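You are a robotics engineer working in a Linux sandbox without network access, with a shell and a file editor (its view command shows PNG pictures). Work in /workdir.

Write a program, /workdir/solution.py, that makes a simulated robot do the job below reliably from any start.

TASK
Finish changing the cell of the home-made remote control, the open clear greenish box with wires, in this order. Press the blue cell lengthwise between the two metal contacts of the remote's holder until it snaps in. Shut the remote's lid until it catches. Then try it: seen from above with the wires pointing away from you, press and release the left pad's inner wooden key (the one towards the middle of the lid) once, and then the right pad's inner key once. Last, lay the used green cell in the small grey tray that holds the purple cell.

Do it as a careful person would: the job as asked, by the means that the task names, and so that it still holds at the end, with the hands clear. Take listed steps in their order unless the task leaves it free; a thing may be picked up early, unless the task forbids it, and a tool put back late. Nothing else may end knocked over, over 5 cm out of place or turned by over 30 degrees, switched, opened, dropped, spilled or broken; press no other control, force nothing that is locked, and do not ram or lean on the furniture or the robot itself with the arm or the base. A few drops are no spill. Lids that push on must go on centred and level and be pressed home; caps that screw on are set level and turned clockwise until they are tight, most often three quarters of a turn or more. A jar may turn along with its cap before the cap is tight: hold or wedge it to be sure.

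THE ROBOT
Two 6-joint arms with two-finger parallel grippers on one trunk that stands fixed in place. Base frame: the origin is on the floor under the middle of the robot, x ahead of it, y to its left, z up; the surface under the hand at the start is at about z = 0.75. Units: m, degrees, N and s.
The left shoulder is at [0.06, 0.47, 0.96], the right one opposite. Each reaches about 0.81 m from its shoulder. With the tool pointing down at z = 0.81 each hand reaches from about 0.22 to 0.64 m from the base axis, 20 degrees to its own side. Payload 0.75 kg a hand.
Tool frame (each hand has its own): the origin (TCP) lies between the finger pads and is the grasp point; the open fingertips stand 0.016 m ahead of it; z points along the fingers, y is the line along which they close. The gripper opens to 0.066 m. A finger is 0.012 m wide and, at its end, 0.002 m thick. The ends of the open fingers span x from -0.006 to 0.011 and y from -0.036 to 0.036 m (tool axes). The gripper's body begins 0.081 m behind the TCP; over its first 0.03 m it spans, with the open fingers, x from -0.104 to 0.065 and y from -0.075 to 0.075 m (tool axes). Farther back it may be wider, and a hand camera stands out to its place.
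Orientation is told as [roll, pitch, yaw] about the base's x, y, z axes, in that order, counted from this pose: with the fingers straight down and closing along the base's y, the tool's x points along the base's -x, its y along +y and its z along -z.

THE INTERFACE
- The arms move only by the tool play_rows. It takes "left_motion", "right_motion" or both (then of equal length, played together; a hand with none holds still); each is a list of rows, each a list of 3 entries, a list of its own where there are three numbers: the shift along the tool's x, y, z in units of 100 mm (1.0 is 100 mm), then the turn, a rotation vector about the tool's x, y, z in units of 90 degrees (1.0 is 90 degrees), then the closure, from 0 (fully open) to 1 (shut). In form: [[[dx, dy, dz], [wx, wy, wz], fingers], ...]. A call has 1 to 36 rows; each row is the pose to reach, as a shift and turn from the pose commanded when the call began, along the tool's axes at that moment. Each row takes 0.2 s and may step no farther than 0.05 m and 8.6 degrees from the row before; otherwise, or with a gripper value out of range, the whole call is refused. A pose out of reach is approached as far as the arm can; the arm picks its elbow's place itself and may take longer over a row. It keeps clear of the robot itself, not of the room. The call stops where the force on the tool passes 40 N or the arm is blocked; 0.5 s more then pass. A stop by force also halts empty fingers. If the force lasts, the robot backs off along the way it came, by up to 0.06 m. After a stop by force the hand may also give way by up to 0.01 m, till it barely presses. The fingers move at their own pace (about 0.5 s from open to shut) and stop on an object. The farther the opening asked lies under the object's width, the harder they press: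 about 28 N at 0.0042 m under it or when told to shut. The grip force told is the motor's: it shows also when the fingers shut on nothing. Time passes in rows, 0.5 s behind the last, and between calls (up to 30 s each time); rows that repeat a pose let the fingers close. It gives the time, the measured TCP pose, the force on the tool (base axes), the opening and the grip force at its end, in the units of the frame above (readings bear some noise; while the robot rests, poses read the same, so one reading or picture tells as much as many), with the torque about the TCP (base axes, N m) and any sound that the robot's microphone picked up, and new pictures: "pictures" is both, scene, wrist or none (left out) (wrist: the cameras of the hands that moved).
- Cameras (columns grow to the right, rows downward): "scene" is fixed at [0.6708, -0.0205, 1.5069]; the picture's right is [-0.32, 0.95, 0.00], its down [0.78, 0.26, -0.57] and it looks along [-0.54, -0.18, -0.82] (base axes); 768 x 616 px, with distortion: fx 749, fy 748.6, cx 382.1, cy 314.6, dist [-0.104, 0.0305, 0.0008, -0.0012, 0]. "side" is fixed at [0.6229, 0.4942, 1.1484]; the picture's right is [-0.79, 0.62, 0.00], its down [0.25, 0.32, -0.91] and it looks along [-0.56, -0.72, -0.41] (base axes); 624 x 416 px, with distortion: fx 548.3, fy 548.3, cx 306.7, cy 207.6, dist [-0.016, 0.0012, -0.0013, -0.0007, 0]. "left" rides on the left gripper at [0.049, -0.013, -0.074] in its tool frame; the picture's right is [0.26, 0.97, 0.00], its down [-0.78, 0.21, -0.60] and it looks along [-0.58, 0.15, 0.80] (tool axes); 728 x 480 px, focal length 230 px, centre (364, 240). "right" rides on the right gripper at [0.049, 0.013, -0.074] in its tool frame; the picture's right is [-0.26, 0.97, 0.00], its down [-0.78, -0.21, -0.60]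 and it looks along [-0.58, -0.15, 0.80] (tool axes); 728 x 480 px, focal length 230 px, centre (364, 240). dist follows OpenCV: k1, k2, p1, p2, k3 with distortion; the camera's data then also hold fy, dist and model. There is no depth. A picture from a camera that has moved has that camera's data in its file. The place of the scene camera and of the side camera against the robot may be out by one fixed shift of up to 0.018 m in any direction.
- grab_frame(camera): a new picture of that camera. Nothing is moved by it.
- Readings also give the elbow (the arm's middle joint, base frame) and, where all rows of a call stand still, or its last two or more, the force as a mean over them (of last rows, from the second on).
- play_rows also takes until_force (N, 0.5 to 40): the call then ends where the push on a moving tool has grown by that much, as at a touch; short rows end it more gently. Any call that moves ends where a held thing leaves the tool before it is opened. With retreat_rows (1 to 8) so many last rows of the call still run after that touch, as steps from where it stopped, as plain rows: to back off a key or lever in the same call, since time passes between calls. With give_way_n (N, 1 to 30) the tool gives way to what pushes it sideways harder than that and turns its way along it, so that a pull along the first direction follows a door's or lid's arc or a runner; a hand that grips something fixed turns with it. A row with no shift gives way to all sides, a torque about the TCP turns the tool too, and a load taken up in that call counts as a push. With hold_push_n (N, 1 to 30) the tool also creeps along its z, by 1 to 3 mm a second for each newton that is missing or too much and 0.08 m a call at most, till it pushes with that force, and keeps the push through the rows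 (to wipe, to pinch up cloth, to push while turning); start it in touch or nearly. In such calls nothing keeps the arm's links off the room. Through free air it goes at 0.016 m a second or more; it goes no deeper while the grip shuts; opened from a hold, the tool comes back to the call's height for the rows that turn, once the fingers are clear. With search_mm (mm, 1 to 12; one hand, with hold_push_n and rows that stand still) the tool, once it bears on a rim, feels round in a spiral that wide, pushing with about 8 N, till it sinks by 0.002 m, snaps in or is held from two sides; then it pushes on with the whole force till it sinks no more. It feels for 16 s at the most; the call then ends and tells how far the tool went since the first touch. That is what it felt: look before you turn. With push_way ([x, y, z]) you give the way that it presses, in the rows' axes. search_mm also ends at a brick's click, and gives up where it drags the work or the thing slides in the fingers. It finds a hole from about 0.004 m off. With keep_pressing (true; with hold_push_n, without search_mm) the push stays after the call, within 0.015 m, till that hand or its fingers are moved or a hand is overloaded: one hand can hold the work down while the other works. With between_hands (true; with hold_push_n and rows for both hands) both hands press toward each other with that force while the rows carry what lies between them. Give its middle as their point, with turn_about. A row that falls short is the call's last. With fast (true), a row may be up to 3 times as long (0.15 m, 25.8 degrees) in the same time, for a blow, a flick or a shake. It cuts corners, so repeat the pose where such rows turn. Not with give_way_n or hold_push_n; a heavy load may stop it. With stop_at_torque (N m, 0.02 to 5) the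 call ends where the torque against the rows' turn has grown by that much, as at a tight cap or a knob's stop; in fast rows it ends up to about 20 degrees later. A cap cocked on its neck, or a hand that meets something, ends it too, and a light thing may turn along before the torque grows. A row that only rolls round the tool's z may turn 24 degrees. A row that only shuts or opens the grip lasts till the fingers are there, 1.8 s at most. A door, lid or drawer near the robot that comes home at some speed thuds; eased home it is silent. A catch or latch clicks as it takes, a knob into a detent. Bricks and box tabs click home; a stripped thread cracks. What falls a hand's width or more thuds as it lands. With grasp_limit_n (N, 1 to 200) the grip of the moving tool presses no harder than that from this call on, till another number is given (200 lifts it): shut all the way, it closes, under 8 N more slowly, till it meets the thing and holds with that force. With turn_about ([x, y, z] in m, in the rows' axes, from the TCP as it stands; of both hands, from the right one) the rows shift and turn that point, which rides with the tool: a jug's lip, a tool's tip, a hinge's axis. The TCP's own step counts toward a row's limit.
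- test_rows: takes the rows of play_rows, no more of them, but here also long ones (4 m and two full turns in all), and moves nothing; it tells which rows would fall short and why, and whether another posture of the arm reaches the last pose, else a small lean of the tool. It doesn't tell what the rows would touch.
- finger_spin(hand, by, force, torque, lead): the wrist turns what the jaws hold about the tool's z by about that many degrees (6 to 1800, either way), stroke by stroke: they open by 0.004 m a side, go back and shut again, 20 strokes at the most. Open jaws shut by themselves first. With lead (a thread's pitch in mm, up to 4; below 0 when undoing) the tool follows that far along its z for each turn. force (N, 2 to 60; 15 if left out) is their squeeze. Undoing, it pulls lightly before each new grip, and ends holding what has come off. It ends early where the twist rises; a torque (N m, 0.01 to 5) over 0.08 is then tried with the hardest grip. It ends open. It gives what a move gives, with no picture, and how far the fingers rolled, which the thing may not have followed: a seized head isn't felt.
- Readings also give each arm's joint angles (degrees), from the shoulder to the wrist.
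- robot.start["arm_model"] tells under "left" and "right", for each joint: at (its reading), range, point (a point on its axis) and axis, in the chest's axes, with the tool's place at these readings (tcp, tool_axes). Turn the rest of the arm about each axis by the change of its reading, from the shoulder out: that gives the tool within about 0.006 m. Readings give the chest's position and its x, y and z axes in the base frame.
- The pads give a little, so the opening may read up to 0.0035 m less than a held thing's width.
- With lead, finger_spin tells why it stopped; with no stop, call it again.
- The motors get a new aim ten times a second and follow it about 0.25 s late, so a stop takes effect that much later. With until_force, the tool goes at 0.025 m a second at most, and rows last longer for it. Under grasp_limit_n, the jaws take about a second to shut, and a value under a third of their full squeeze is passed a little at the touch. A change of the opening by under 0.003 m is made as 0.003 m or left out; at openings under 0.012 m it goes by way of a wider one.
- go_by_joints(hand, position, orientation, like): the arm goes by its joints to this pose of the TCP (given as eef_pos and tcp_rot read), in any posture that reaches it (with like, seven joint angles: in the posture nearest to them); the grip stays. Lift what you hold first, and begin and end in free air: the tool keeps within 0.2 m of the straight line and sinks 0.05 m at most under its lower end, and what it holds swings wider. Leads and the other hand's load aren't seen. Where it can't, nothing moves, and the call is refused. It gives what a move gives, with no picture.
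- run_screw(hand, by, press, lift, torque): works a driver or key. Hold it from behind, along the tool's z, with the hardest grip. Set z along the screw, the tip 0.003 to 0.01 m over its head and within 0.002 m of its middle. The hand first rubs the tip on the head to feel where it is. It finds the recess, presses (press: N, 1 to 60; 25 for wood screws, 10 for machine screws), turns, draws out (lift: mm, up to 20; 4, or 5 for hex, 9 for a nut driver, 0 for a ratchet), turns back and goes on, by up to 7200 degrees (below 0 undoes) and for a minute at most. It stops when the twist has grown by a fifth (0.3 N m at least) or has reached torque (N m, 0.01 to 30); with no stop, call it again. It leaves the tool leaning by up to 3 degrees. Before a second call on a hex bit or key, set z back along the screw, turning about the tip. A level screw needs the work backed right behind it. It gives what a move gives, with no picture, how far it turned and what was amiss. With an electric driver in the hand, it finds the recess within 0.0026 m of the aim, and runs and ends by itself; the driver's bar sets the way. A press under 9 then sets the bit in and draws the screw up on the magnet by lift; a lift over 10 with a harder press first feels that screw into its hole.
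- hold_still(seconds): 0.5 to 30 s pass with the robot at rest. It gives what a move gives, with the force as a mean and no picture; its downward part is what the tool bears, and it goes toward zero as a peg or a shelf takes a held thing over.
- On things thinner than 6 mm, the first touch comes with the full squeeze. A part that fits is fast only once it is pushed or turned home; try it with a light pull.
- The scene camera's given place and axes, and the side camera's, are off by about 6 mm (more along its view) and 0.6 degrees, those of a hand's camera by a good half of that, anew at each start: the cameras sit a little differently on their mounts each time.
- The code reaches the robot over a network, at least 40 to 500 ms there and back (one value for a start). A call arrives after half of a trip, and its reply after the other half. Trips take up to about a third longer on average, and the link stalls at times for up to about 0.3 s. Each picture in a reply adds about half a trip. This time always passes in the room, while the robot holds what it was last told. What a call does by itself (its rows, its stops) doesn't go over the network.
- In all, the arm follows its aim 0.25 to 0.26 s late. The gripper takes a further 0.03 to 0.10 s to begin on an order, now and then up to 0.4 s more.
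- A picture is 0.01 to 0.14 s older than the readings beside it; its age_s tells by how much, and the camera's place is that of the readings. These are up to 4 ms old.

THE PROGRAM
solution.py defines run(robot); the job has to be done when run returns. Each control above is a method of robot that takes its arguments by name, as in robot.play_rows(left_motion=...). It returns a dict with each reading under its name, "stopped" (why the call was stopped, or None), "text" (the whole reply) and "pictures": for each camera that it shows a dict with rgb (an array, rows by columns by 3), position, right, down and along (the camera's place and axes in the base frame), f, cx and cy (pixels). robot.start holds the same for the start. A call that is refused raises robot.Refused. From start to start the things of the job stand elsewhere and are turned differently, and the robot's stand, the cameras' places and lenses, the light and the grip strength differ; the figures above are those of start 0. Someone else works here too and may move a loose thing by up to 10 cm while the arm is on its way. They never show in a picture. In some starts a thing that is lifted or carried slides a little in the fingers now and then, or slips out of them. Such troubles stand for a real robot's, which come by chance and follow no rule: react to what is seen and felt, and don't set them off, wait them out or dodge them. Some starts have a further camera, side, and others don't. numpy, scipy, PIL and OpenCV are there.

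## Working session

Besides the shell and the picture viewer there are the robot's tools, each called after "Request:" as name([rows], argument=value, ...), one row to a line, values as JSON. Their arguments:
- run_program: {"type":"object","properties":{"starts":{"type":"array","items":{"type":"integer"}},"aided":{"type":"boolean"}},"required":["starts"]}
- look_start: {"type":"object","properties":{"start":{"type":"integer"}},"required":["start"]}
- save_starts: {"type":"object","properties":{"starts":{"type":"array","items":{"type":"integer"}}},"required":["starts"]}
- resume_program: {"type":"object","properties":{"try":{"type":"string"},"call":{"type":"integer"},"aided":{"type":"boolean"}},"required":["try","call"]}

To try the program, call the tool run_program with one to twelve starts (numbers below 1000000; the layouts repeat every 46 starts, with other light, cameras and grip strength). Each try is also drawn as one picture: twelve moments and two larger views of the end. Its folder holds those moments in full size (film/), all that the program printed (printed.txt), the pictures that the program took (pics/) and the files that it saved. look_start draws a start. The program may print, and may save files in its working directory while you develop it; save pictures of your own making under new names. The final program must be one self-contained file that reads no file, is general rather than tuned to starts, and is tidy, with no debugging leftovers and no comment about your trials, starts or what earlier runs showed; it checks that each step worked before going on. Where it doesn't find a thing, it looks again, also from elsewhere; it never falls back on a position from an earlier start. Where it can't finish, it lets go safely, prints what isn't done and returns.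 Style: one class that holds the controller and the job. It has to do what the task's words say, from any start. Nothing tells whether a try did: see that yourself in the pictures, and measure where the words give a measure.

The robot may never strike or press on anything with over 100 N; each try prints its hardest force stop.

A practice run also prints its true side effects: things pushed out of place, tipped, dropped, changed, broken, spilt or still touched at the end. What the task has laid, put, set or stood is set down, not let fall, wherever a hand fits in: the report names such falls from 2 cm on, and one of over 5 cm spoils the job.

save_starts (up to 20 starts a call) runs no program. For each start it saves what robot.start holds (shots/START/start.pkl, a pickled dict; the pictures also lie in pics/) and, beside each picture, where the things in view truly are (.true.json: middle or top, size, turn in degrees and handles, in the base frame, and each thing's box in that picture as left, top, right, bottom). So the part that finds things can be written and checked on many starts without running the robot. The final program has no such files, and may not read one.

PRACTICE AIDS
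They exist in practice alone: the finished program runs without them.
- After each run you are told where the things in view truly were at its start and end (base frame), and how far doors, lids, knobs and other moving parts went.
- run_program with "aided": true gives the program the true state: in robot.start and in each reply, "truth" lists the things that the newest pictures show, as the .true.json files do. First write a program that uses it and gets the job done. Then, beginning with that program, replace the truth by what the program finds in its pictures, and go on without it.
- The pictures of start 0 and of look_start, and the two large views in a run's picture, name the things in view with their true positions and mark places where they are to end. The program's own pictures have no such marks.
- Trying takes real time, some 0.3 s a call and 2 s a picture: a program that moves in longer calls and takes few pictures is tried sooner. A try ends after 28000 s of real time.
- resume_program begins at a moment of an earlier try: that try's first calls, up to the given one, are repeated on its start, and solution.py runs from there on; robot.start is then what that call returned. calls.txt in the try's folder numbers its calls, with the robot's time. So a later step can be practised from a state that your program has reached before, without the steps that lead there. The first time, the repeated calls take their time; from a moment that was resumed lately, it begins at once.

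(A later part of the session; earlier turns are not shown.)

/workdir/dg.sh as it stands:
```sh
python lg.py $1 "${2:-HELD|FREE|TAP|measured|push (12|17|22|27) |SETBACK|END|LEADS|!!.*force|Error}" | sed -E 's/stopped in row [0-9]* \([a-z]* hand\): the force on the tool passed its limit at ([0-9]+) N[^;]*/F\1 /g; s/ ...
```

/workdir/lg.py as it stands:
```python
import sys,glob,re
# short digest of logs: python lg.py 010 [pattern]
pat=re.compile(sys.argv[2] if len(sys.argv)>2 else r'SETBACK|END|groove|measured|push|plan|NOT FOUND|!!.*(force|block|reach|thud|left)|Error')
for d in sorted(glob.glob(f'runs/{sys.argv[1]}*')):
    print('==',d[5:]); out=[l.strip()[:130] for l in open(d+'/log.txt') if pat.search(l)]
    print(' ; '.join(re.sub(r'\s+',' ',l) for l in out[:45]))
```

Request:
run_program(starts=[186,190,191,200,204,205,207,209,171,164,165,166], aided=true)

```text
start 186: the program ran to its end; ended at 295 s after 193 calls; force stops 0; side effects: none; picture: runs/076_start186/film.png
truly, at the start (base frame, m): remote control middle [0.515, 0.109, 0.76], turned 143.0 degrees; remote control lid middle [0.552, 0.157, 0.792], turned to 120.2 degrees (shut 0.0, open 125.0); left pad inner key middle [0.571, 0.153, 0.795], slid to -0.0 (shut 0.0, open 0.002); right pad inner key middle [0.539, 0.178, 0.797], slid to -0.0 (shut 0.0, open 0.002); lithium cell middle [0.3, 0.096, 0.757], turned -161.0 degrees; cell tray top [0.39, 0.15, 0.753], turned -90.0 degrees; lithium cell middle [0.35, -0.12, 0.757], turned -90.0 degrees; green and black wire middle [0.389, 0.024, 0.753]; blue and red wire middle [0.388, 0.025, 0.753]; lithium cell middle [0.414, 0.15, 0.761], turned -89.0 degrees; cell tray middle [0.39, 0.15, 0.757], turned -90.0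 degrees; right pad outer key middle [0.519, 0.192, 0.796], slid to -0.0 (shut 0.0, open 0.002); right pad forward key middle [0.533, 0.191, 0.809], slid to -0.0 (shut 0.0, open 0.002); far gear motor middle [0.429, 0.047, 0.755], turned -46.0 degrees; far small motor middle [0.45, 0.042, 0.758], turned -38.0 degrees; far small motor flag middle [0.453, 0.046, 0.758], turned to 0.0 degrees (shut 0.0, open 360.0)
truly, at the end (base frame, m): remote control middle [0.511, 0.118, 0.76], turned 145.0 degrees; remote control lid middle [0.512, 0.119, 0.77], turned to -0.0 degrees (shut 0.0, open 125.0); left pad inner key middle [0.523, 0.103, 0.775], slid to -0.0 (shut 0.0, open 0.002); right pad inner key middle [0.489, 0.125, 0.775], slid to -0.0 (shut 0.0, open 0.002); lithium cell middle [0.391, 0.149, 0.761], turned 90.0 degrees; cell tray top [0.39, 0.15, 0.753], turned -90.0 degrees; craft stick offcut middle [0.425, 0.352, 0.751], turned 10.0 degrees; spare motor middle [0.44, -0.46, 0.758], turned -110.0 degrees; spare motor middle [0.435, -0.36, 0.758], turned -30.0 degrees; craft stick offcut middle [0.425, 0.55, 0.751], turned -18.0 degrees; solder coil middle [0.49, -0.39, 0.754], turned -90.0 degrees; cardboard plate middle [0.5, 0.44, 0.751], turned -86.0 degrees; craft stick middle [0.49, 0.316, 0.751], turned -82.0 degrees; craft stick middle [0.504, 0.289, 0.751], turned -87.0 degrees; craft stick middle [0.497, 0.262, 0.751], turned -80.0 degrees; pliers middle [0.454, -0.632, 0.756], turned -78.0 degrees
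truly, parts that move: remote control lid turns from 0 (shut) to 125 (open) degrees: 120.2 at the start, -0 to 122 on the way, -0 at the end; left pad inner key slides from 0 (shut) to 2 (open) mm: -0 at the start, -0 to 1.5 on the way, -0 at the end; right pad inner key slides from 0 (shut) to 2 (open) mm: -0 at the start, -0 to 1.5 on the way, -0 at the end; right pad outer key slides from 0 (shut) to 2 (open) mm: -0 at the start, -0 to -0 on the way, -0 at the end; right pad forward key slides from 0 (shut) to 2 (open) mm: -0 at the start, -0 to -0 on the way, -0 at the end; far small motor flag turns from 0 (shut) to 360 (open) degrees: 0 at the start, 0 to 48389.3 on the way, 48389.3 at the end; far gear motor flag turns from 0 (shut) to 360 (open) degrees: -0 at the start, -0 to -0 on the way, -0 at the end; near gear motor flag turns from 0 (shut) to 360 (open) degrees: 0 at the start, 0 to 0 on the way, 0 at the end
The job is done.

start 190: the program ran to its end; ended at 449 s after 253 calls; force stops 0; side effects: none; picture: runs/076_start190/film.png
truly, at the start (base frame, m): remote control middle [0.567, 0.044, 0.76], turned -4.0 degrees; remote control lid middle [0.562, -0.017, 0.792], turned to 120.2 degrees (shut 0.0, open 125.0); left pad inner key middle [0.544, -0.023, 0.795], slid to -0.0 (shut 0.0, open 0.002); right pad inner key middle [0.584, -0.027, 0.797], slid to -0.0 (shut 0.0, open 0.002); lithium cell middle [0.299, 0.008, 0.757], turned -2.0 degrees; cell tray top [0.39, 0.1, 0.753], turned -90.0 degrees; lithium cell middle [0.35, -0.17, 0.757], turned -90.0 degrees; cell tray middle [0.39, 0.1, 0.757], turned -90.0 degrees; lithium cell middle [0.414, 0.1, 0.761], turned -89.0 degrees; left pad forward key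 middle [0.53, -0.03, 0.808], slid to -0.0 (shut 0.0, open 0.002); left pad outer key middle [0.516, -0.022, 0.797], slid to -0.0 (shut 0.0, open 0.002); left pad reverse key middle [0.53, -0.016, 0.785], slid to -0.0 (shut 0.0, open 0.002); craft stick middle [0.49, 0.185, 0.751], turned -87.0 degrees; craft stick offcut middle [0.425, 0.302, 0.751], turned 10.0 degrees; craft stick middle [0.497, 0.212, 0.751], turned -80.0 degrees; right pad forward key middle [0.596, -0.035, 0.809], slid to -0.0 (shut 0.0, open 0.002)
truly, at the end (base frame, m): remote control middle [0.555, 0.059, 0.76], turned -8.0 degrees; remote control lid middle [0.554, 0.057, 0.77], turned to -0.0 degrees (shut 0.0, open 125.0); left pad inner key middle [0.538, 0.066, 0.775], slid to -0.0 (shut 0.0, open 0.002); right pad inner key middle [0.578, 0.062, 0.775], slid to -0.0 (shut 0.0, open 0.002); lithium cell middle [0.391, 0.097, 0.761], turned -90.0 degrees; cell tray top [0.39, 0.1, 0.753], turned -90.0 degrees; spare motor middle [0.435, -0.41, 0.758], turned -30.0 degrees; craft stick offcut middle [0.425, 0.5, 0.751], turned -18.0 degrees; spare motor middle [0.44, -0.51, 0.758], turned -110.0 degrees; craft stick offcut middle [0.425, 0.302, 0.751], turned 10.0 degrees; solder coil middle [0.49, -0.44, 0.754], turned -90.0 degrees; cardboard plate middle [0.5, 0.39, 0.751], turned -86.0 degrees; craft stick middle [0.49, 0.266, 0.751], turned -82.0 degrees; cardboard plate middle [0.5, 0.57, 0.751], turned -97.0 degrees; brass tip cleaner middle [0.575, -0.415, 0.761], turned -90.0 degrees; craft stick middle [0.504, 0.239, 0.751], turned -87.0 degrees
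truly, parts that move: remote control lid turns from 0 (shut) to 125 (open) degrees: 120.2 at the start, -0 to 124.9 on the way, -0 at the end; left pad inner key slides from 0 (shut) to 2 (open) mm: -0 at the start, -0 to 1.5 on the way, -0 at the end; right pad inner key slides from 0 (shut) to 2 (open) mm: -0 at the start, -0 to 1.5 on the way, -0 at the end; left pad forward key slides from 0 (shut) to 2 (open) mm: -0 at the start, -0 to -0 on the way, -0 at the end; left pad outer key slides from 0 (shut) to 2 (open) mm: -0 at the start, -0 to -0 on the way, -0 at the end; left pad reverse key slides from 0 (shut) to 2 (open) mm: -0 at the start, -0 to -0 on the way, -0 at the end; right pad forward key slides from 0 (shut) to 2 (open) mm: -0 at the start, -0 to -0 on the way, -0 at the end; test button slides from 0 (shut) to 2 (open) mm: -0 at the start, -0 to -0 on the way, -0 at the end
Setback: the green cell has slid in the fingers.
The job is done.

start 191: the program ran to its end; ended at 334 s after 223 calls; force stops 0; side effects: none; picture: runs/076_start191/film.png
truly, at the start (base frame, m): remote control middle [0.512, 0.024, 0.76], turned 102.0 degrees; remote control lid middle [0.572, 0.037, 0.792], turned to 120.2 degrees (shut 0.0, open 125.0); left pad inner key middle [0.583, 0.021, 0.795], slid to -0.0 (shut 0.0, open 0.002); right pad inner key middle [0.575, 0.061, 0.797], slid to -0.0 (shut 0.0, open 0.002); lithium cell middle [0.324, 0.022, 0.757], turned 74.0 degrees; cell tray top [0.39, 0.05, 0.753], turned -90.0 degrees; blue and red wire middle [0.399, 0.057, 0.768]; green and black wire middle [0.401, 0.057, 0.769]; cell tray middle [0.39, 0.05, 0.757], turned -90.0 degrees; lithium cell middle [0.414, 0.05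, 0.761], turned -89.0 degrees; near gear motor middle [0.447, 0.103, 0.755], turned -57.0 degrees; near small motor middle [0.455, 0.084, 0.758], turned -76.0 degrees; near small motor flag middle [0.46, 0.085, 0.758], turned to -0.0 degrees (shut 0.0, open 360.0); near gear motor flag middle [0.466, 0.115, 0.755], turned to 0.0 degrees (shut 0.0, open 360.0); craft stick offcut middle [0.425, 0.252, 0.751], turned 10.0 degrees; craft stick middle [0.49, 0.135, 0.751], turned -87.0 degrees
truly, at the end (base frame, m): remote control middle [0.491, 0.025, 0.76], turned 104.0 degrees; remote control lid middle [0.493, 0.024, 0.77], turned to -0.0 degrees (shut 0.0, open 125.0); left pad inner key middle [0.491, 0.005, 0.775], slid to -0.0 (shut 0.0, open 0.002); right pad inner key middle [0.479, 0.044, 0.775], slid to -0.0 (shut 0.0, open 0.002); lithium cell middle [0.389, 0.051, 0.762], turned -89.0 degrees; cell tray top [0.387, 0.05, 0.753], turned -90.0 degrees; craft stick offcut middle [0.425, 0.45, 0.751], turned -18.0 degrees; spare motor middle [0.435, -0.46, 0.758], turned -30.0 degrees; spare motor middle [0.44, -0.56, 0.758], turned -110.0 degrees; solder coil middle [0.49, -0.49, 0.754], turned -90.0 degrees; craft stick offcut middle [0.425, 0.252, 0.751], turned 10.0 degrees; cardboard plate middle [0.5, 0.34, 0.751], turned -86.0 degrees; cardboard plate middle [0.5, 0.52, 0.751], turned -97.0 degrees; brass tip cleaner middle [0.575, -0.465, 0.761], turned -90.0 degrees; craft stick middle [0.49, 0.216, 0.751], turned -82.0 degrees; craft stick middle [0.504, 0.189, 0.751], turned -87.0 degrees
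truly, parts that move: remote control lid turns from 0 (shut) to 125 (open) degrees: 120.2 at the start, -0 to 123.8 on the way, -0 at the end; left pad inner key slides from 0 (shut) to 2 (open) mm: -0 at the start, -0 to 1.5 on the way, -0 at the end; right pad inner key slides from 0 (shut) to 2 (open) mm: -0 at the start, -0 to 1.5 on the way, -0 at the end; near small motor flag turns from 0 (shut) to 360 (open) degrees: -0 at the start, -0 to 46505.9 on the way, 46505.9 at the end; near gear motor flag turns from 0 (shut) to 360 (open) degrees: 0 at the start, 0 to 0 on the way, 0 at the end; test button slides from 0 (shut) to 2 (open) mm: -0 at the start, -0 to -0 on the way, -0 at the end; far gear motor flag turns from 0 (shut) to 360 (open) degrees: -0 at the start, -0 to -0 on the way, -0 at the end; right pad forward key slides from 0 (shut) to 2 (open) mm: -0 at the start, -0 to -0 on the way, -0 at the end
The job is done.

start 200: the program ran to its end; ended at 321 s after 206 calls; force stops 0; side effects: none; picture: runs/076_start200/film.png
truly, at the start (base frame, m): remote control middle [0.555, 0.03, 0.76], turned -169.0 degrees; remote control lid middle [0.544, 0.09, 0.792], turned to 120.2 degrees (shut 0.0, open 125.0); left pad inner key middle [0.559, 0.101, 0.795], slid to -0.0 (shut 0.0, open 0.002); right pad inner key middle [0.519, 0.094, 0.797], slid to -0.0 (shut 0.0, open 0.002); lithium cell middle [0.314, -0.003, 0.757], turned -2.0 degrees; cell tray top [0.39, 0.1, 0.753], turned -90.0 degrees; lithium cell middle [0.35, -0.17, 0.757], turned -90.0 degrees; right pad forward key middle [0.506, 0.098, 0.809], slid to -0.0 (shut 0.0, open 0.002); craft stick offcut middle [0.425, 0.302, 0.751], turned 10.0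 degrees; craft stick middle [0.49, 0.266, 0.751], turned -82.0 degrees; craft stick middle [0.497, 0.212, 0.751], turned -80.0 degrees; craft stick middle [0.504, 0.239, 0.751], turned -87.0 degrees; craft stick middle [0.49, 0.185, 0.751], turned -87.0 degrees; near gear motor middle [0.475, -0.033, 0.755], turned 32.0 degrees; right pad outer key middle [0.495, 0.089, 0.796], slid to -0.0 (shut 0.0, open 0.002); near gear motor flag middle [0.463, -0.014, 0.755], turned to 0.0 degrees (shut 0.0, open 360.0)
truly, at the end (base frame, m): remote control middle [0.544, 0.023, 0.76], turned -166.0 degrees; remote control lid middle [0.544, 0.025, 0.77], turned to -0.0 degrees (shut 0.0, open 125.0); left pad inner key middle [0.563, 0.022, 0.775], slid to -0.0 (shut 0.0, open 0.002); right pad inner key middle [0.524, 0.011, 0.775], slid to -0.0 (shut 0.0, open 0.002); lithium cell middle [0.389, 0.098, 0.761], turned -91.0 degrees; cell tray top [0.39, 0.1, 0.753], turned -90.0 degrees; spare motor middle [0.435, -0.41, 0.758], turned -30.0 degrees; craft stick offcut middle [0.425, 0.5, 0.751], turned -18.0 degrees; spare motor middle [0.44, -0.51, 0.758], turned -110.0 degrees; craft stick offcut middle [0.425, 0.302, 0.751], turned 10.0 degrees; solder coil middle [0.49, -0.44, 0.754], turned -90.0 degrees; cardboard plate middle [0.5, 0.39, 0.751], turned -86.0 degrees; craft stick middle [0.49, 0.266, 0.751], turned -82.0 degrees; cardboard plate middle [0.5, 0.57, 0.751], turned -97.0 degrees; brass tip cleaner middle [0.575, -0.415, 0.761], turned -90.0 degrees; craft stick middle [0.504, 0.239, 0.751], turned -87.0 degrees
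truly, parts that move: remote control lid turns from 0 (shut) to 125 (open) degrees: 120.2 at the start, -0 to 123.4 on the way, -0 at the end; left pad inner key slides from 0 (shut) to 2 (open) mm: -0 at the start, -0 to 1.5 on the way, -0 at the end; right pad inner key slides from 0 (shut) to 2 (open) mm: -0 at the start, -0 to 1.5 on the way, -0 at the end; right pad forward key slides from 0 (shut) to 2 (open) mm: -0 at the start, -0 to -0 on the way, -0 at the end; right pad outer key slides from 0 (shut) to 2 (open) mm: -0 at the start, -0 to -0 on the way, -0 at the end; near gear motor flag turns from 0 (shut) to 360 (open) degrees: 0 at the start, 0 to 0 on the way, 0 at the end; near small motor flag turns from 0 (shut) to 360 (open) degrees: -0 at the start, -0 to 51053.1 on the way, 51053.1 at the end; far gear motor flag turns from 0 (shut) to 360 (open) degrees: -0 at the start, -0 to -0 on the way, -0 at the end
The job is done.

start 204: the program ran to its end; ended at 285 s after 197 calls; force stops 0; side effects: none; picture: runs/076_start204/film.png
truly, at the start (base frame, m): remote control middle [0.496, 0.079, 0.76], turned 180.0 degrees; remote control lid middle [0.497, 0.14, 0.792], turned to 120.2 degrees (shut 0.0, open 125.0); left pad inner key middle [0.515, 0.148, 0.795], slid to -0.0 (shut 0.0, open 0.002); right pad inner key middle [0.474, 0.149, 0.797], slid to -0.0 (shut 0.0, open 0.002); lithium cell middle [0.248, 0.058, 0.757], turned 127.0 degrees; cell tray top [0.34, 0.15, 0.753], turned -90.0 degrees; right pad forward key middle [0.462, 0.156, 0.809], slid to -0.0 (shut 0.0, open 0.002); right pad outer key middle [0.449, 0.149, 0.796], slid to -0.0 (shut 0.0, open 0.002); lithium cell middle [0.3, -0.12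, 0.757], turned -90.0 degrees; lithium cell middle [0.364, 0.15, 0.761], turned -89.0 degrees; right pad reverse key middle [0.462, 0.142, 0.785], slid to -0.0 (shut 0.0, open 0.002); cell tray middle [0.34, 0.15, 0.757], turned -90.0 degrees; craft stick middle [0.44, 0.235, 0.751], turned -87.0 degrees; left pad forward key middle [0.528, 0.155, 0.808], slid to -0.0 (shut 0.0, open 0.002); craft stick middle [0.447, 0.262, 0.751], turned -80.0 degrees; craft stick middle [0.454, 0.289, 0.751], turned -87.0 degrees
truly, at the end (base frame, m): remote control middle [0.489, 0.07, 0.76], turned -179.0 degrees; remote control lid middle [0.49, 0.072, 0.77], turned to -0.0 degrees (shut 0.0, open 125.0); left pad inner key middle [0.508, 0.066, 0.775], slid to -0.0 (shut 0.0, open 0.002); right pad inner key middle [0.467, 0.063, 0.775], slid to -0.0 (shut 0.0, open 0.002); lithium cell middle [0.341, 0.152, 0.761], turned 90.0 degrees; cell tray top [0.34, 0.15, 0.753], turned -90.0 degrees; spare motor middle [0.385, -0.36, 0.758], turned -30.0 degrees; spare motor middle [0.39, -0.46, 0.758], turned -110.0 degrees; craft stick offcut middle [0.375, 0.352, 0.751], turned 10.0 degrees; solder coil middle [0.44, -0.39, 0.754], turned -90.0 degrees; wire snippet middle [0.41, -0.329, 0.751], turned -70.0 degrees; craft stick offcut middle [0.375, 0.55, 0.751], turned -18.0 degrees; cardboard plate middle [0.45, 0.44, 0.751], turned -86.0 degrees; craft stick middle [0.44, 0.316, 0.751], turned -82.0 degrees; craft stick middle [0.454, 0.289, 0.751], turned -87.0 degrees; craft stick middle [0.447, 0.262, 0.751], turned -80.0 degrees
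truly, parts that move: remote control lid turns from 0 (shut) to 125 (open) degrees: 120.2 at the start, -0 to 121.9 on the way, -0 at the end; left pad inner key slides from 0 (shut) to 2 (open) mm: -0 at the start, -0 to 1.5 on the way, -0 at the end; right pad inner key slides from 0 (shut) to 2 (open) mm: -0 at the start, -0 to 1.5 on the way, -0 at the end; right pad forward key slides from 0 (shut) to 2 (open) mm: -0 at the start, -0 to -0 on the way, -0 at the end; right pad outer key slides from 0 (shut) to 2 (open) mm: -0 at the start, -0 to -0 on the way, -0 at the end; right pad reverse key slides from 0 (shut) to 2 (open) mm: -0 at the start, -0 to -0 on the way, -0 at the end; left pad forward key slides from 0 (shut) to 2 (open) mm: -0 at the start, -0 to -0 on the way, -0 at the end; near gear motor flag turns from 0 (shut) to 360 (open) degrees: 0 at the start, 0 to 0 on the way, 0 at the end
The job is done.

start 205: the program ran to its end; ended at 324 s after 224 calls; force stops 0; side effects: none; picture: runs/076_start205/film.png
truly, at the start (base frame, m): remote control middle [0.509, 0.022, 0.76], turned 173.0 degrees; remote control lid middle [0.517, 0.083, 0.792], turned to 120.2 degrees (shut 0.0, open 125.0); left pad inner key middle [0.536, 0.088, 0.795], slid to -0.0 (shut 0.0, open 0.002); right pad inner key middle [0.496, 0.094, 0.797], slid to -0.0 (shut 0.0, open 0.002); lithium cell middle [0.334, 0.005, 0.757], turned 83.0 degrees; cell tray top [0.39, 0.1, 0.753], turned -90.0 degrees; lithium cell middle [0.35, -0.17, 0.757], turned -90.0 degrees; right pad forward key middle [0.484, 0.102, 0.809], slid to -0.0 (shut 0.0, open 0.002); right pad outer key middle [0.471, 0.097, 0.796], slid to -0.0 (shut 0.0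, open 0.002); blue and red wire middle [0.44, -0.113, 0.753]; green and black wire middle [0.441, -0.114, 0.753]; cell tray middle [0.39, 0.1, 0.757], turned -90.0 degrees; lithium cell middle [0.414, 0.1, 0.761], turned -89.0 degrees; blue and red wire middle [0.461, -0.084, 0.753]; right pad reverse key middle [0.483, 0.088, 0.785], slid to -0.0 (shut 0.0, open 0.002); green and black wire middle [0.462, -0.082, 0.754]
truly, at the end (base frame, m): remote control middle [0.502, 0.014, 0.76], turned 174.0 degrees; remote control lid middle [0.503, 0.015, 0.77], turned to -0.0 degrees (shut 0.0, open 125.0); left pad inner key middle [0.52, 0.007, 0.775], slid to -0.0 (shut 0.0, open 0.002); right pad inner key middle [0.479, 0.009, 0.775], slid to -0.0 (shut 0.0, open 0.002); lithium cell middle [0.391, 0.099, 0.761], turned 89.0 degrees; cell tray top [0.39, 0.1, 0.753], turned -90.0 degrees; spare motor middle [0.435, -0.41, 0.758], turned -30.0 degrees; craft stick offcut middle [0.425, 0.5, 0.751], turned -18.0 degrees; spare motor middle [0.44, -0.51, 0.758], turned -110.0 degrees; craft stick offcut middle [0.425, 0.302, 0.751], turned 10.0 degrees; solder coil middle [0.49, -0.44, 0.754], turned -90.0 degrees; cardboard plate middle [0.5, 0.39, 0.751], turned -86.0 degrees; craft stick middle [0.49, 0.266, 0.751], turned -82.0 degrees; cardboard plate middle [0.5, 0.57, 0.751], turned -97.0 degrees; craft stick middle [0.504, 0.239, 0.751], turned -87.0 degrees; brass tip cleaner middle [0.575, -0.415, 0.761], turned -90.0 degrees
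truly, parts that move: remote control lid turns from 0 (shut) to 125 (open) degrees: 120.2 at the start, -0 to 123.6 on the way, -0 at the end; left pad inner key slides from 0 (shut) to 2 (open) mm: -0 at the start, -0 to 1.5 on the way, -0 at the end; right pad inner key slides from 0 (shut) to 2 (open) mm: -0 at the start, -0 to 1.5 on the way, -0 at the end; right pad forward key slides from 0 (shut) to 2 (open) mm: -0 at the start, -0 to -0 on the way, -0 at the end; right pad outer key slides from 0 (shut) to 2 (open) mm: -0 at the start, -0 to -0 on the way, -0 at the end; right pad reverse key slides from 0 (shut) to 2 (open) mm: -0 at the start, -0 to -0 on the way, -0 at the end; test button slides from 0 (shut) to 2 (open) mm: -0 at the start, -0 to -0 on the way, -0 at the end; left pad forward key slides from 0 (shut) to 2 (open) mm: -0 at the start, -0 to -0 on the way, -0 at the end
Setback: the green cell is not where it was.
The job is done.

start 207: the program ran to its end; ended at 283 s after 190 calls; force stops 0; side effects: none; picture: runs/076_start207/film.png
truly, at the start (base frame, m): remote control middle [0.521, 0.067, 0.76], turned -168.0 degrees; remote control lid middle [0.509, 0.127, 0.792], turned to 120.2 degrees (shut 0.0, open 125.0); left pad inner key middle [0.525, 0.138, 0.795], slid to -0.0 (shut 0.0, open 0.002); right pad inner key middle [0.485, 0.131, 0.797], slid to -0.0 (shut 0.0, open 0.002); lithium cell middle [0.256, 0.063, 0.757], turned 0.0 degrees; cell tray top [0.34, 0.1, 0.753], turned -90.0 degrees; right pad forward key middle [0.471, 0.135, 0.809], slid to -0.0 (shut 0.0, open 0.002); right pad outer key middle [0.461, 0.125, 0.796], slid to -0.0 (shut 0.0, open 0.002); right pad reverse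 key middle [0.475, 0.121, 0.785], slid to -0.0 (shut 0.0, open 0.002); craft stick offcut middle [0.375, 0.302, 0.751], turned 10.0 degrees; left pad forward key middle [0.536, 0.148, 0.808], slid to -0.0 (shut 0.0, open 0.002); craft stick middle [0.447, 0.212, 0.751], turned -80.0 degrees; lithium cell middle [0.3, -0.17, 0.757], turned -90.0 degrees; craft stick middle [0.44, 0.185, 0.751], turned -87.0 degrees; craft stick middle [0.44, 0.266, 0.751], turned -82.0 degrees; craft stick middle [0.454, 0.239, 0.751], turned -87.0 degrees
truly, at the end (base frame, m): remote control middle [0.504, 0.064, 0.76], turned -164.0 degrees; remote control lid middle [0.504, 0.066, 0.77], turned to -0.0 degrees (shut 0.0, open 125.0); left pad inner key middle [0.523, 0.065, 0.775], slid to -0.0 (shut 0.0, open 0.002); right pad inner key middle [0.485, 0.052, 0.775], slid to -0.0 (shut 0.0, open 0.002); lithium cell middle [0.338, 0.103, 0.761], turned 89.0 degrees; cell tray top [0.341, 0.099, 0.753], turned -90.0 degrees; spare motor middle [0.385, -0.41, 0.758], turned -30.0 degrees; craft stick offcut middle [0.375, 0.5, 0.751], turned -18.0 degrees; spare motor middle [0.39, -0.51, 0.758], turned -110.0 degrees; craft stick offcut middle [0.375, 0.302, 0.751], turned 10.0 degrees; solder coil middle [0.44, -0.44, 0.754], turned -90.0 degrees; cardboard plate middle [0.45, 0.39, 0.751], turned -86.0 degrees; cardboard plate middle [0.45, 0.57, 0.751], turned -97.0 degrees; craft stick middle [0.44, 0.266, 0.751], turned -82.0 degrees; brass tip cleaner middle [0.525, -0.415, 0.761], turned -90.0 degrees; craft stick offcut middle [0.525, 0.485, 0.751], turned -75.0 degrees
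truly, parts that move: remote control lid turns from 0 (shut) to 125 (open) degrees: 120.2 at the start, -0 to 122.6 on the way, -0 at the end; left pad inner key slides from 0 (shut) to 2 (open) mm: -0 at the start, -0 to 1.5 on the way, -0 at the end; right pad inner key slides from 0 (shut) to 2 (open) mm: -0 at the start, -0 to 1.5 on the way, -0 at the end; right pad forward key slides from 0 (shut) to 2 (open) mm: -0 at the start, -0 to -0 on the way, -0 at the end; right pad outer key slides from 0 (shut) to 2 (open) mm: -0 at the start, -0 to -0 on the way, -0 at the end; right pad reverse key slides from 0 (shut) to 2 (open) mm: -0 at the start, -0 to -0 on the way, -0 at the end; left pad forward key slides from 0 (shut) to 2 (open) mm: -0 at the start, -0 to -0 on the way, -0 at the end; test button slides from 0 (shut) to 2 (open) mm: -0 at the start, -0 to -0 on the way, -0 at the end
The job is done.

start 209: the program ran to its end; ended at 309 s after 207 calls; force stops 0; side effects: none; picture: runs/076_start209/film.png
truly, at the start (base frame, m): remote control middle [0.565, 0.044, 0.76], turned -57.0 degrees; remote control lid middle [0.513, 0.012, 0.792], turned to 120.2 degrees (shut 0.0, open 125.0); left pad inner key middle [0.497, 0.022, 0.795], slid to -0.0 (shut 0.0, open 0.002); right pad inner key middle [0.519, -0.012, 0.797], slid to -0.0 (shut 0.0, open 0.002); lithium cell middle [0.296, 0.055, 0.757], turned 142.0 degrees; cell tray top [0.39, 0.1, 0.753], turned -90.0 degrees; lithium cell middle [0.414, 0.1, 0.761], turned -89.0 degrees; cell tray middle [0.39, 0.1, 0.757], turned -90.0 degrees; left pad outer key middle [0.482, 0.045, 0.797], slid to -0.0 (shut 0.0, open 0.002); left pad forward key middle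 [0.484, 0.03, 0.808], slid to -0.0 (shut 0.0, open 0.002); craft stick middle [0.49, 0.185, 0.751], turned -87.0 degrees; craft stick middle [0.497, 0.212, 0.751], turned -80.0 degrees; craft stick offcut middle [0.425, 0.302, 0.751], turned 10.0 degrees; craft stick middle [0.504, 0.239, 0.751], turned -87.0 degrees; left pad reverse key middle [0.495, 0.038, 0.785], slid to -0.0 (shut 0.0, open 0.002); craft stick middle [0.49, 0.266, 0.751], turned -82.0 degrees
truly, at the end (base frame, m): remote control middle [0.559, 0.058, 0.76], turned -61.0 degrees; remote control lid middle [0.557, 0.058, 0.77], turned to -0.0 degrees (shut 0.0, open 125.0); left pad inner key middle [0.555, 0.077, 0.775], slid to -0.0 (shut 0.0, open 0.002); right pad inner key middle [0.576, 0.042, 0.775], slid to -0.0 (shut 0.0, open 0.002); lithium cell middle [0.389, 0.102, 0.761], turned 90.0 degrees; cell tray top [0.388, 0.098, 0.753], turned -89.0 degrees; spare motor middle [0.435, -0.41, 0.758], turned -30.0 degrees; spare motor middle [0.44, -0.51, 0.758], turned -110.0 degrees; craft stick offcut middle [0.425, 0.302, 0.751], turned 10.0 degrees; solder coil middle [0.49, -0.44, 0.754], turned -90.0 degrees; cardboard plate middle [0.5, 0.39, 0.751], turned -86.0 degrees; craft stick middle [0.49, 0.266, 0.751], turned -82.0 degrees; craft stick middle [0.504, 0.239, 0.751], turned -87.0 degrees; brass tip cleaner middle [0.575, -0.415, 0.761], turned -90.0 degrees; craft stick middle [0.497, 0.212, 0.751], turned -80.0 degrees; pliers middle [0.454, -0.682, 0.756], turned -78.0 degrees
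truly, parts that move: remote control lid turns from 0 (shut) to 125 (open) degrees: 120.2 at the start, -0 to 124.6 on the way, -0 at the end; left pad inner key slides from 0 (shut) to 2 (open) mm: -0 at the start, -0 to 1.5 on the way, -0 at the end; right pad inner key slides from 0 (shut) to 2 (open) mm: -0 at the start, -0 to 1.5 on the way, -0 at the end; left pad outer key slides from 0 (shut) to 2 (open) mm: -0 at the start, -0 to -0 on the way, -0 at the end; left pad forward key slides from 0 (shut) to 2 (open) mm: -0 at the start, -0 to -0 on the way, -0 at the end; left pad reverse key slides from 0 (shut) to 2 (open) mm: -0 at the start, -0 to -0 on the way, -0 at the end; right pad forward key slides from 0 (shut) to 2 (open) mm: -0 at the start, -0 to -0 on the way, -0 at the end; right pad outer key slides from 0 (shut) to 2 (open) mm: -0 at the start, -0 to -0 on the way, -0 at the end
Setback: the green cell has moved.
The job is done.

start 171: the program ran to its end; ended at 277 s after 198 calls; force stops 0; side effects: none; picture: runs/076_start171/film.png
truly, at the start (base frame, m): remote control middle [0.502, 0.052, 0.76], turned -139.0 degrees; remote control lid middle [0.462, 0.099, 0.792], turned to 120.2 degrees (shut 0.0, open 125.0); left pad inner key middle [0.471, 0.116, 0.795], slid to -0.0 (shut 0.0, open 0.002); right pad inner key middle [0.44, 0.09, 0.797], slid to -0.0 (shut 0.0, open 0.002); lithium cell middle [0.312, 0.03, 0.757], turned 28.0 degrees; cell tray top [0.39, 0.1, 0.753], turned -90.0 degrees; lithium cell middle [0.35, -0.17, 0.757], turned -90.0 degrees; right pad forward key middle [0.425, 0.087, 0.809], slid to -0.0 (shut 0.0, open 0.002); left pad forward key middle [0.476, 0.13, 0.808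], slid to -0.0 (shut 0.0, open 0.002); right pad outer key middle [0.421, 0.074, 0.796], slid to -0.0 (shut 0.0, open 0.002); left pad outer key middle [0.491, 0.135, 0.797], slid to -0.0 (shut 0.0, open 0.002); near gear motor flag middle [0.444, -0.031, 0.755], turned to 0.0 degrees (shut 0.0, open 360.0); near gear motor middle [0.463, -0.042, 0.755], turned 61.0 degrees; right pad reverse key middle [0.435, 0.077, 0.785], slid to -0.0 (shut 0.0, open 0.002); left pad reverse key middle [0.485, 0.12, 0.785], slid to -0.0 (shut 0.0, open 0.002); near small motor flag middle [0.472, -0.022, 0.758], turned to -0.0 degrees (shut 0.0, open 360.0)
truly, at the end (base frame, m): remote control middle [0.5, 0.055, 0.76], turned -139.0 degrees; remote control lid middle [0.499, 0.056, 0.77], turned to -0.0 degrees (shut 0.0, open 125.0); left pad inner key middle [0.517, 0.063, 0.775], slid to -0.0 (shut 0.0, open 0.002); right pad inner key middle [0.487, 0.035, 0.775], slid to -0.0 (shut 0.0, open 0.002); lithium cell middle [0.388, 0.098, 0.761], turned -93.0 degrees; cell tray top [0.388, 0.101, 0.753], turned -91.0 degrees; spare motor middle [0.435, -0.41, 0.758], turned -30.0 degrees; craft stick offcut middle [0.425, 0.5, 0.751], turned -18.0 degrees; spare motor middle [0.44, -0.51, 0.758], turned -110.0 degrees; craft stick offcut middle [0.425, 0.302, 0.751], turned 10.0 degrees; wire snippet middle [0.46, -0.379, 0.751], turned -70.0 degrees; solder coil middle [0.49, -0.44, 0.754], turned -90.0 degrees; cardboard plate middle [0.5, 0.39, 0.751], turned -86.0 degrees; craft stick middle [0.49, 0.266, 0.751], turned -82.0 degrees; cardboard plate middle [0.5, 0.57, 0.751], turned -97.0 degrees; craft stick middle [0.504, 0.239, 0.751], turned -87.0 degrees
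truly, parts that move: remote control lid turns from 0 (shut) to 125 (open) degrees: 120.2 at the start, -0 to 122.7 on the way, -0 at the end; left pad inner key slides from 0 (shut) to 2 (open) mm: -0 at the start, -0 to 1.5 on the way, -0 at the end; right pad inner key slides from 0 (shut) to 2 (open) mm: -0 at the start, -0 to 1.5 on the way, -0 at the end; right pad forward key slides from 0 (shut) to 2 (open) mm: -0 at the start, -0 to -0 on the way, -0 at the end; left pad forward key slides from 0 (shut) to 2 (open) mm: -0 at the start, -0 to -0 on the way, -0 at the end; right pad outer key slides from 0 (shut) to 2 (open) mm: -0 at the start, -0 to -0 on the way, -0 at the end; left pad outer key slides from 0 (shut) to 2 (open) mm: -0 at the start, -0 to -0 on the way, -0 at the end; near gear motor flag turns from 0 (shut) to 360 (open) degrees: 0 at the start, 0 to 0 on the way, 0 at the end
The job is done.

start 164: the program ran to its end; ended at 240 s after 168 calls; force stops 0; side effects: none; picture: runs/076_start164/film.png
truly, at the start (base frame, m): remote control middle [0.43, -0.091, 0.76], turned -75.0 degrees; remote control lid middle [0.371, -0.106, 0.792], turned to 120.2 degrees (shut 0.0, open 125.0); left pad inner key middle [0.359, -0.091, 0.795], slid to -0.0 (shut 0.0, open 0.002); right pad inner key middle [0.368, -0.13, 0.797], slid to -0.0 (shut 0.0, open 0.002); lithium cell middle [0.303, 0.047, 0.757], turned 63.0 degrees; cell tray top [0.39, 0.1, 0.753], turned -90.0 degrees; right pad forward key middle [0.365, -0.145, 0.809], slid to -0.0 (shut 0.0, open 0.002); right pad outer key middle [0.375, -0.154, 0.796], slid to -0.0 (shut 0.0, open 0.002); right pad reverse key middle [0.378, -0.14, 0.785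], slid to -0.0 (shut 0.0, open 0.002); lithium cell middle [0.35, -0.17, 0.757], turned -90.0 degrees; wire snippet middle [0.46, -0.379, 0.751], turned -70.0 degrees; spare motor middle [0.435, -0.41, 0.758], turned -30.0 degrees; near gear motor flag middle [0.48, -0.18, 0.755], turned to 0.0 degrees (shut 0.0, open 360.0); left pad forward key middle [0.348, -0.08, 0.808], slid to -0.0 (shut 0.0, open 0.002); near gear motor middle [0.498, -0.167, 0.755], turned 125.0 degrees; near small motor flag middle [0.484, -0.15, 0.758], turned to -0.0 degrees (shut 0.0, open 360.0)
truly, at the end (base frame, m): remote control middle [0.436, -0.095, 0.76], turned -74.0 degrees; remote control lid middle [0.434, -0.095, 0.77], turned to -0.0 degrees (shut 0.0, open 125.0); left pad inner key middle [0.435, -0.076, 0.775], slid to -0.0 (shut 0.0, open 0.002); right pad inner key middle [0.449, -0.115, 0.775], slid to -0.0 (shut 0.0, open 0.002); lithium cell middle [0.39, 0.1, 0.761], turned -90.0 degrees; cell tray top [0.39, 0.1, 0.753], turned -90.0 degrees; spare motor middle [0.435, -0.41, 0.758], turned -30.0 degrees; wire snippet middle [0.415, -0.469, 0.751], turned -20.0 degrees; craft stick offcut middle [0.425, 0.5, 0.751], turned -18.0 degrees; spare motor middle [0.44, -0.51, 0.758], turned -110.0 degrees; craft stick offcut middle [0.425, 0.302, 0.751], turned 10.0 degrees; wire snippet middle [0.46, -0.379, 0.751], turned -70.0 degrees; solder coil middle [0.49, -0.44, 0.754], turned -90.0 degrees; cardboard plate middle [0.5, 0.39, 0.751], turned -86.0 degrees; craft stick middle [0.49, 0.266, 0.751], turned -82.0 degrees; cardboard plate middle [0.5, 0.57, 0.751], turned -97.0 degrees
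truly, parts that move: remote control lid turns from 0 (shut) to 125 (open) degrees: 120.2 at the start, -0 to 120.2 on the way, -0 at the end; left pad inner key slides from 0 (shut) to 2 (open) mm: -0 at the start, -0 to 1.5 on the way, -0 at the end; right pad inner key slides from 0 (shut) to 2 (open) mm: -0 at the start, -0 to 1.5 on the way, -0 at the end; right pad forward key slides from 0 (shut) to 2 (open) mm: -0 at the start, -0 to 0.3 on the way, -0 at the end; right pad outer key slides from 0 (shut) to 2 (open) mm: -0 at the start, -0 to -0 on the way, -0 at the end; right pad reverse key slides from 0 (shut) to 2 (open) mm: -0 at the start, -0 to -0 on the way, -0 at the end; near gear motor flag turns from 0 (shut) to 360 (open) degrees: 0 at the start, 0 to 0 on the way, 0 at the end; left pad forward key slides from 0 (shut) to 2 (open) mm: -0 at the start, -0 to -0 on the way, -0 at the end
The job is done.

start 165: the program ran to its end; ended at 325 s after 201 calls; force stops 0; side effects: none; picture: runs/076_start165/film.png
truly, at the start (base frame, m): remote control middle [0.519, 0.062, 0.76], turned -80.0 degrees; remote control lid middle [0.459, 0.052, 0.792], turned to 120.2 degrees (shut 0.0, open 125.0); left pad inner key middle [0.448, 0.068, 0.795], slid to -0.0 (shut 0.0, open 0.002); right pad inner key middle [0.454, 0.028, 0.797], slid to -0.0 (shut 0.0, open 0.002); lithium cell middle [0.304, 0.046, 0.757], turned 173.0 degrees; cell tray top [0.39, 0.1, 0.753], turned -90.0 degrees; craft stick offcut middle [0.425, 0.302, 0.751], turned 10.0 degrees; craft stick middle [0.49, 0.266, 0.751], turned -82.0 degrees; right pad forward key middle [0.45, 0.015, 0.809], slid to -0.0 (shut 0.0, open 0.002); left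 pad outer key middle [0.442, 0.096, 0.797], slid to -0.0 (shut 0.0, open 0.002); craft stick middle [0.504, 0.239, 0.751], turned -87.0 degrees; left pad forward key middle [0.439, 0.08, 0.808], slid to -0.0 (shut 0.0, open 0.002); craft stick middle [0.497, 0.212, 0.751], turned -80.0 degrees; craft stick middle [0.49, 0.185, 0.751], turned -87.0 degrees; right pad outer key middle [0.459, 0.004, 0.796], slid to -0.0 (shut 0.0, open 0.002); lithium cell middle [0.35, -0.17, 0.757], turned -90.0 degrees
truly, at the end (base frame, m): remote control middle [0.527, 0.072, 0.76], turned -79.0 degrees; remote control lid middle [0.525, 0.073, 0.77], turned to -0.0 degrees (shut 0.0, open 125.0); left pad inner key middle [0.528, 0.091, 0.775], slid to -0.0 (shut 0.0, open 0.002); right pad inner key middle [0.537, 0.052, 0.775], slid to -0.0 (shut 0.0, open 0.002); lithium cell middle [0.389, 0.098, 0.761], turned -90.0 degrees; cell tray top [0.39, 0.1, 0.753], turned -90.0 degrees; spare motor middle [0.435, -0.41, 0.758], turned -30.0 degrees; craft stick offcut middle [0.425, 0.5, 0.751], turned -18.0 degrees; spare motor middle [0.44, -0.51, 0.758], turned -110.0 degrees; craft stick offcut middle [0.425, 0.302, 0.751], turned 10.0 degrees; solder coil middle [0.49, -0.44, 0.754], turned -90.0 degrees; cardboard plate middle [0.5, 0.39, 0.751], turned -86.0 degrees; craft stick middle [0.49, 0.266, 0.751], turned -82.0 degrees; cardboard plate middle [0.5, 0.57, 0.751], turned -97.0 degrees; craft stick middle [0.504, 0.239, 0.751], turned -87.0 degrees; brass tip cleaner middle [0.575, -0.415, 0.761], turned -90.0 degrees
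truly, parts that move: remote control lid turns from 0 (shut) to 125 (open) degrees: 120.2 at the start, -0 to 122 on the way, -0 at the end; left pad inner key slides from 0 (shut) to 2 (open) mm: -0 at the start, -0 to 1.5 on the way, -0 at the end; right pad inner key slides from 0 (shut) to 2 (open) mm: -0 at the start, -0 to 1.5 on the way, -0 at the end; right pad forward key slides from 0 (shut) to 2 (open) mm: -0 at the start, -0 to -0 on the way, -0 at the end; left pad outer key slides from 0 (shut) to 2 (open) mm: -0 at the start, -0 to -0 on the way, -0 at the end; left pad forward key slides from 0 (shut) to 2 (open) mm: -0 at the start, -0 to -0 on the way, -0 at the end; right pad outer key slides from 0 (shut) to 2 (open) mm: -0 at the start, -0 to -0 on the way, -0 at the end; right pad reverse key slides from 0 (shut) to 2 (open) mm: -0 at the start, -0 to -0 on the way, -0 at the end
The job is done.

start 166: the program ran to its end; ended at 362 s after 247 calls; force stops 0; side effects: none; picture: runs/076_start166/film.png
truly, at the start (base frame, m): remote control middle [0.599, 0.108, 0.76], turned -125.0 degrees; remote control lid middle [0.549, 0.144, 0.792], turned to 120.2 degrees (shut 0.0, open 125.0); left pad inner key middle [0.553, 0.163, 0.795], slid to -0.0 (shut 0.0, open 0.002); right pad inner key middle [0.529, 0.13, 0.797], slid to -0.0 (shut 0.0, open 0.002); lithium cell middle [0.343, 0.08, 0.757], turned -51.0 degrees; cell tray top [0.44, 0.15, 0.753], turned -90.0 degrees; left pad forward key middle [0.555, 0.178, 0.808], slid to -0.0 (shut 0.0, open 0.002); right pad forward key middle [0.516, 0.123, 0.809], slid to -0.0 (shut 0.0, open 0.002); left pad outer key middle [0.568, 0.186, 0.797], slid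 to -0.0 (shut 0.0, open 0.002); lithium cell middle [0.4, -0.12, 0.757], turned -90.0 degrees; lithium cell middle [0.464, 0.15, 0.761], turned -89.0 degrees; left pad reverse key middle [0.566, 0.17, 0.785], slid to -0.0 (shut 0.0, open 0.002); right pad outer key middle [0.515, 0.109, 0.796], slid to -0.0 (shut 0.0, open 0.002); craft stick offcut middle [0.475, 0.352, 0.751], turned 10.0 degrees; craft stick middle [0.54, 0.235, 0.751], turned -87.0 degrees; craft stick middle [0.547, 0.262, 0.751], turned -80.0 degrees
truly, at the end (base frame, m): remote control middle [0.591, 0.099, 0.76], turned -121.0 degrees; remote control lid middle [0.59, 0.101, 0.77], turned to -0.0 degrees (shut 0.0, open 125.0); left pad inner key middle [0.605, 0.112, 0.775], slid to -0.0 (shut 0.0, open 0.002); right pad inner key middle [0.585, 0.077, 0.775], slid to -0.0 (shut 0.0, open 0.002); lithium cell middle [0.439, 0.152, 0.761], turned -90.0 degrees; cell tray top [0.44, 0.15, 0.753], turned -90.0 degrees; craft stick offcut middle [0.475, 0.352, 0.751], turned 10.0 degrees; spare motor middle [0.49, -0.46, 0.758], turned -110.0 degrees; spare motor middle [0.485, -0.36, 0.758], turned -30.0 degrees; craft stick offcut middle [0.475, 0.55, 0.751], turned -18.0 degrees; solder coil middle [0.54, -0.39, 0.754], turned -90.0 degrees; cardboard plate middle [0.55, 0.44, 0.751], turned -86.0 degrees; craft stick middle [0.54, 0.316, 0.751], turned -82.0 degrees; pliers middle [0.505, -0.632, 0.756], turned -78.0 degrees; craft stick middle [0.554, 0.289, 0.751], turned -87.0 degrees; craft stick middle [0.547, 0.262, 0.751], turned -80.0 degrees
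truly, parts that move: remote control lid turns from 0 (shut) to 125 (open) degrees: 120.2 at the start, -0 to 123.4 on the way, -0 at the end; left pad inner key slides from 0 (shut) to 2 (open) mm: -0 at the start, -0 to 1.5 on the way, -0 at the end; right pad inner key slides from 0 (shut) to 2 (open) mm: -0 at the start, -0 to 1.5 on the way, -0 at the end; left pad forward key slides from 0 (shut) to 2 (open) mm: -0 at the start, -0 to -0 on the way, -0 at the end; right pad forward key slides from 0 (shut) to 2 (open) mm: -0 at the start, -0 to -0 on the way, -0 at the end; left pad outer key slides from 0 (shut) to 2 (open) mm: -0 at the start, -0 to -0 on the way, -0 at the end; left pad reverse key slides from 0 (shut) to 2 (open) mm: -0 at the start, -0 to -0 on the way, -0 at the end; right pad outer key slides from 0 (shut) to 2 (open) mm: -0 at the start, -0 to -0 on the way, -0 at the end
The job is done.
```

```bash
cd /workdir; ./dg.sh 076 'TAP|SETBACK|push|!!.*force|Error' 600; python ins.py 076 | tail -20
```

```text
== 076_start164
push 12 'snap' 0.0 L4 ; push 10 'click' 0 L9 ; TAP [2, 0] L18 F16 gap29 ; TAP [2, 0] L18 F16 gap29
== 076_start165
push 12 '' 0.0 L3 ; push 17 'snap' -0.0 L8 ; push 10 'click' 0 L17 ; TAP [2, 0] L18 F23 gap29 ; TAP [2, 0] L22 F18 gap29
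== 076_start166
push 12 '' -18.0 L13 ; push 17 '' -23.0 L12 ; push 22 'snap' -28.0 L13 ; push 10 'click' 0 L26 ; TAP [2, 0] L26 F24 gap25 ; TAP [2, 0] L30 F22 gap25
== 076_start171
push 12 'snap' 0.0 L3 ; push 10 'click' 0 L12 ; TAP [2, 0] L19 F23 gap29 ; TAP [2, 0] L19 F21 gap27
== 076_start186
push 12 'snap' -0.0 L3 ; push 10 'click' 0 L9 ; TAP [2, 0] L19 F20 gap29 ; TAP [2, 0] L19 F20 gap29
== 076_start190
push 12 'snap' 0.0 L21 ; push 10 'click' 0 L16 ; TAP [2, 0] L23 F33 gap24 ; TAP [2, 0] L35 F24 gap27 ; SETBACK 347.1 ('the green cell has slid in the fingers')
== 076_start191
push 12 '' -0.0 L17 ; push 17 'snap' 0.0 L21 ; push 10 'click' 0 L9 ; TAP [2, 0] L32 F21 gap21 ; TAP [2, 0] L21 F22 gap29
== 076_start200
push 12 'snap' -0.0 L20 ; push 10 'click' 0 L28 ; TAP [2, 0] L30 F21 gap29 ; TAP [2, 0] L26 F20 gap29
== 076_start204
push 12 'snap' -0.0 L2 ; push 10 '' 0 L13 ; push 16 'click' 0 L8 ; TAP [2, 0] L20 F21 gap29 ; TAP [2, 0] L20 F16 gap29
== 076_start205
push 12 '' -0.0 L12 ; push 17 'snap' 0.0 L14 ; push 10 'click' 0 L20 ; TAP [2, 0] L24 F20 gap29 ; TAP [2, 0] L20 F21 gap29 ; SETBACK 265.9 ('the green cell is not where it was')
== 076_start207
push 12 'snap' -0.0 L1 ; push 10 'click' 0 L14 ; TAP [2, 0] L21 F22 gap29 ; TAP [2, 0] L20 F16 gap29
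== 076_start209
push 12 'snap' 0.0 L16 ; push 10 'click' 0 L26 ; TAP [2, 0] L24 F23 gap29 ; TAP [2, 0] L32 F18 gap29 ; SETBACK 255.7 ('the green cell has moved')
076_190 n6 met -0.2,0.6,19.9 tip11 T0.7,19 rel -0.5,0.8,17.7 0d tip11 T-1.0,17 L23 s1 o-9 p12 r5 ok z16 t-2
076_200 n6 met +1.1,-2.9,20.8 tip11 T1.5,20 rel -0.3,-3.1,18.3 -0d tip11 T0.3,18 L15 s-1 o9 p-12 r-5 ok z14 t0
076_164 n5 met +1.7,2.9,20.0 tip14 T1.7,20 rel 1.1,1.5,19.1 -1d tip13 T1.1,20 L8 s1 o-1 p-8 r20 ok z14 t-2
076_166 n12 met +1.1,0.6,21.8 tip13 T1.8,22 rel 0.9,1.3,19.9 -1d tip12 T1.2,20 L13 s-1 o0 p0 r0 BAD z15 t12
12 all; 8 low
```

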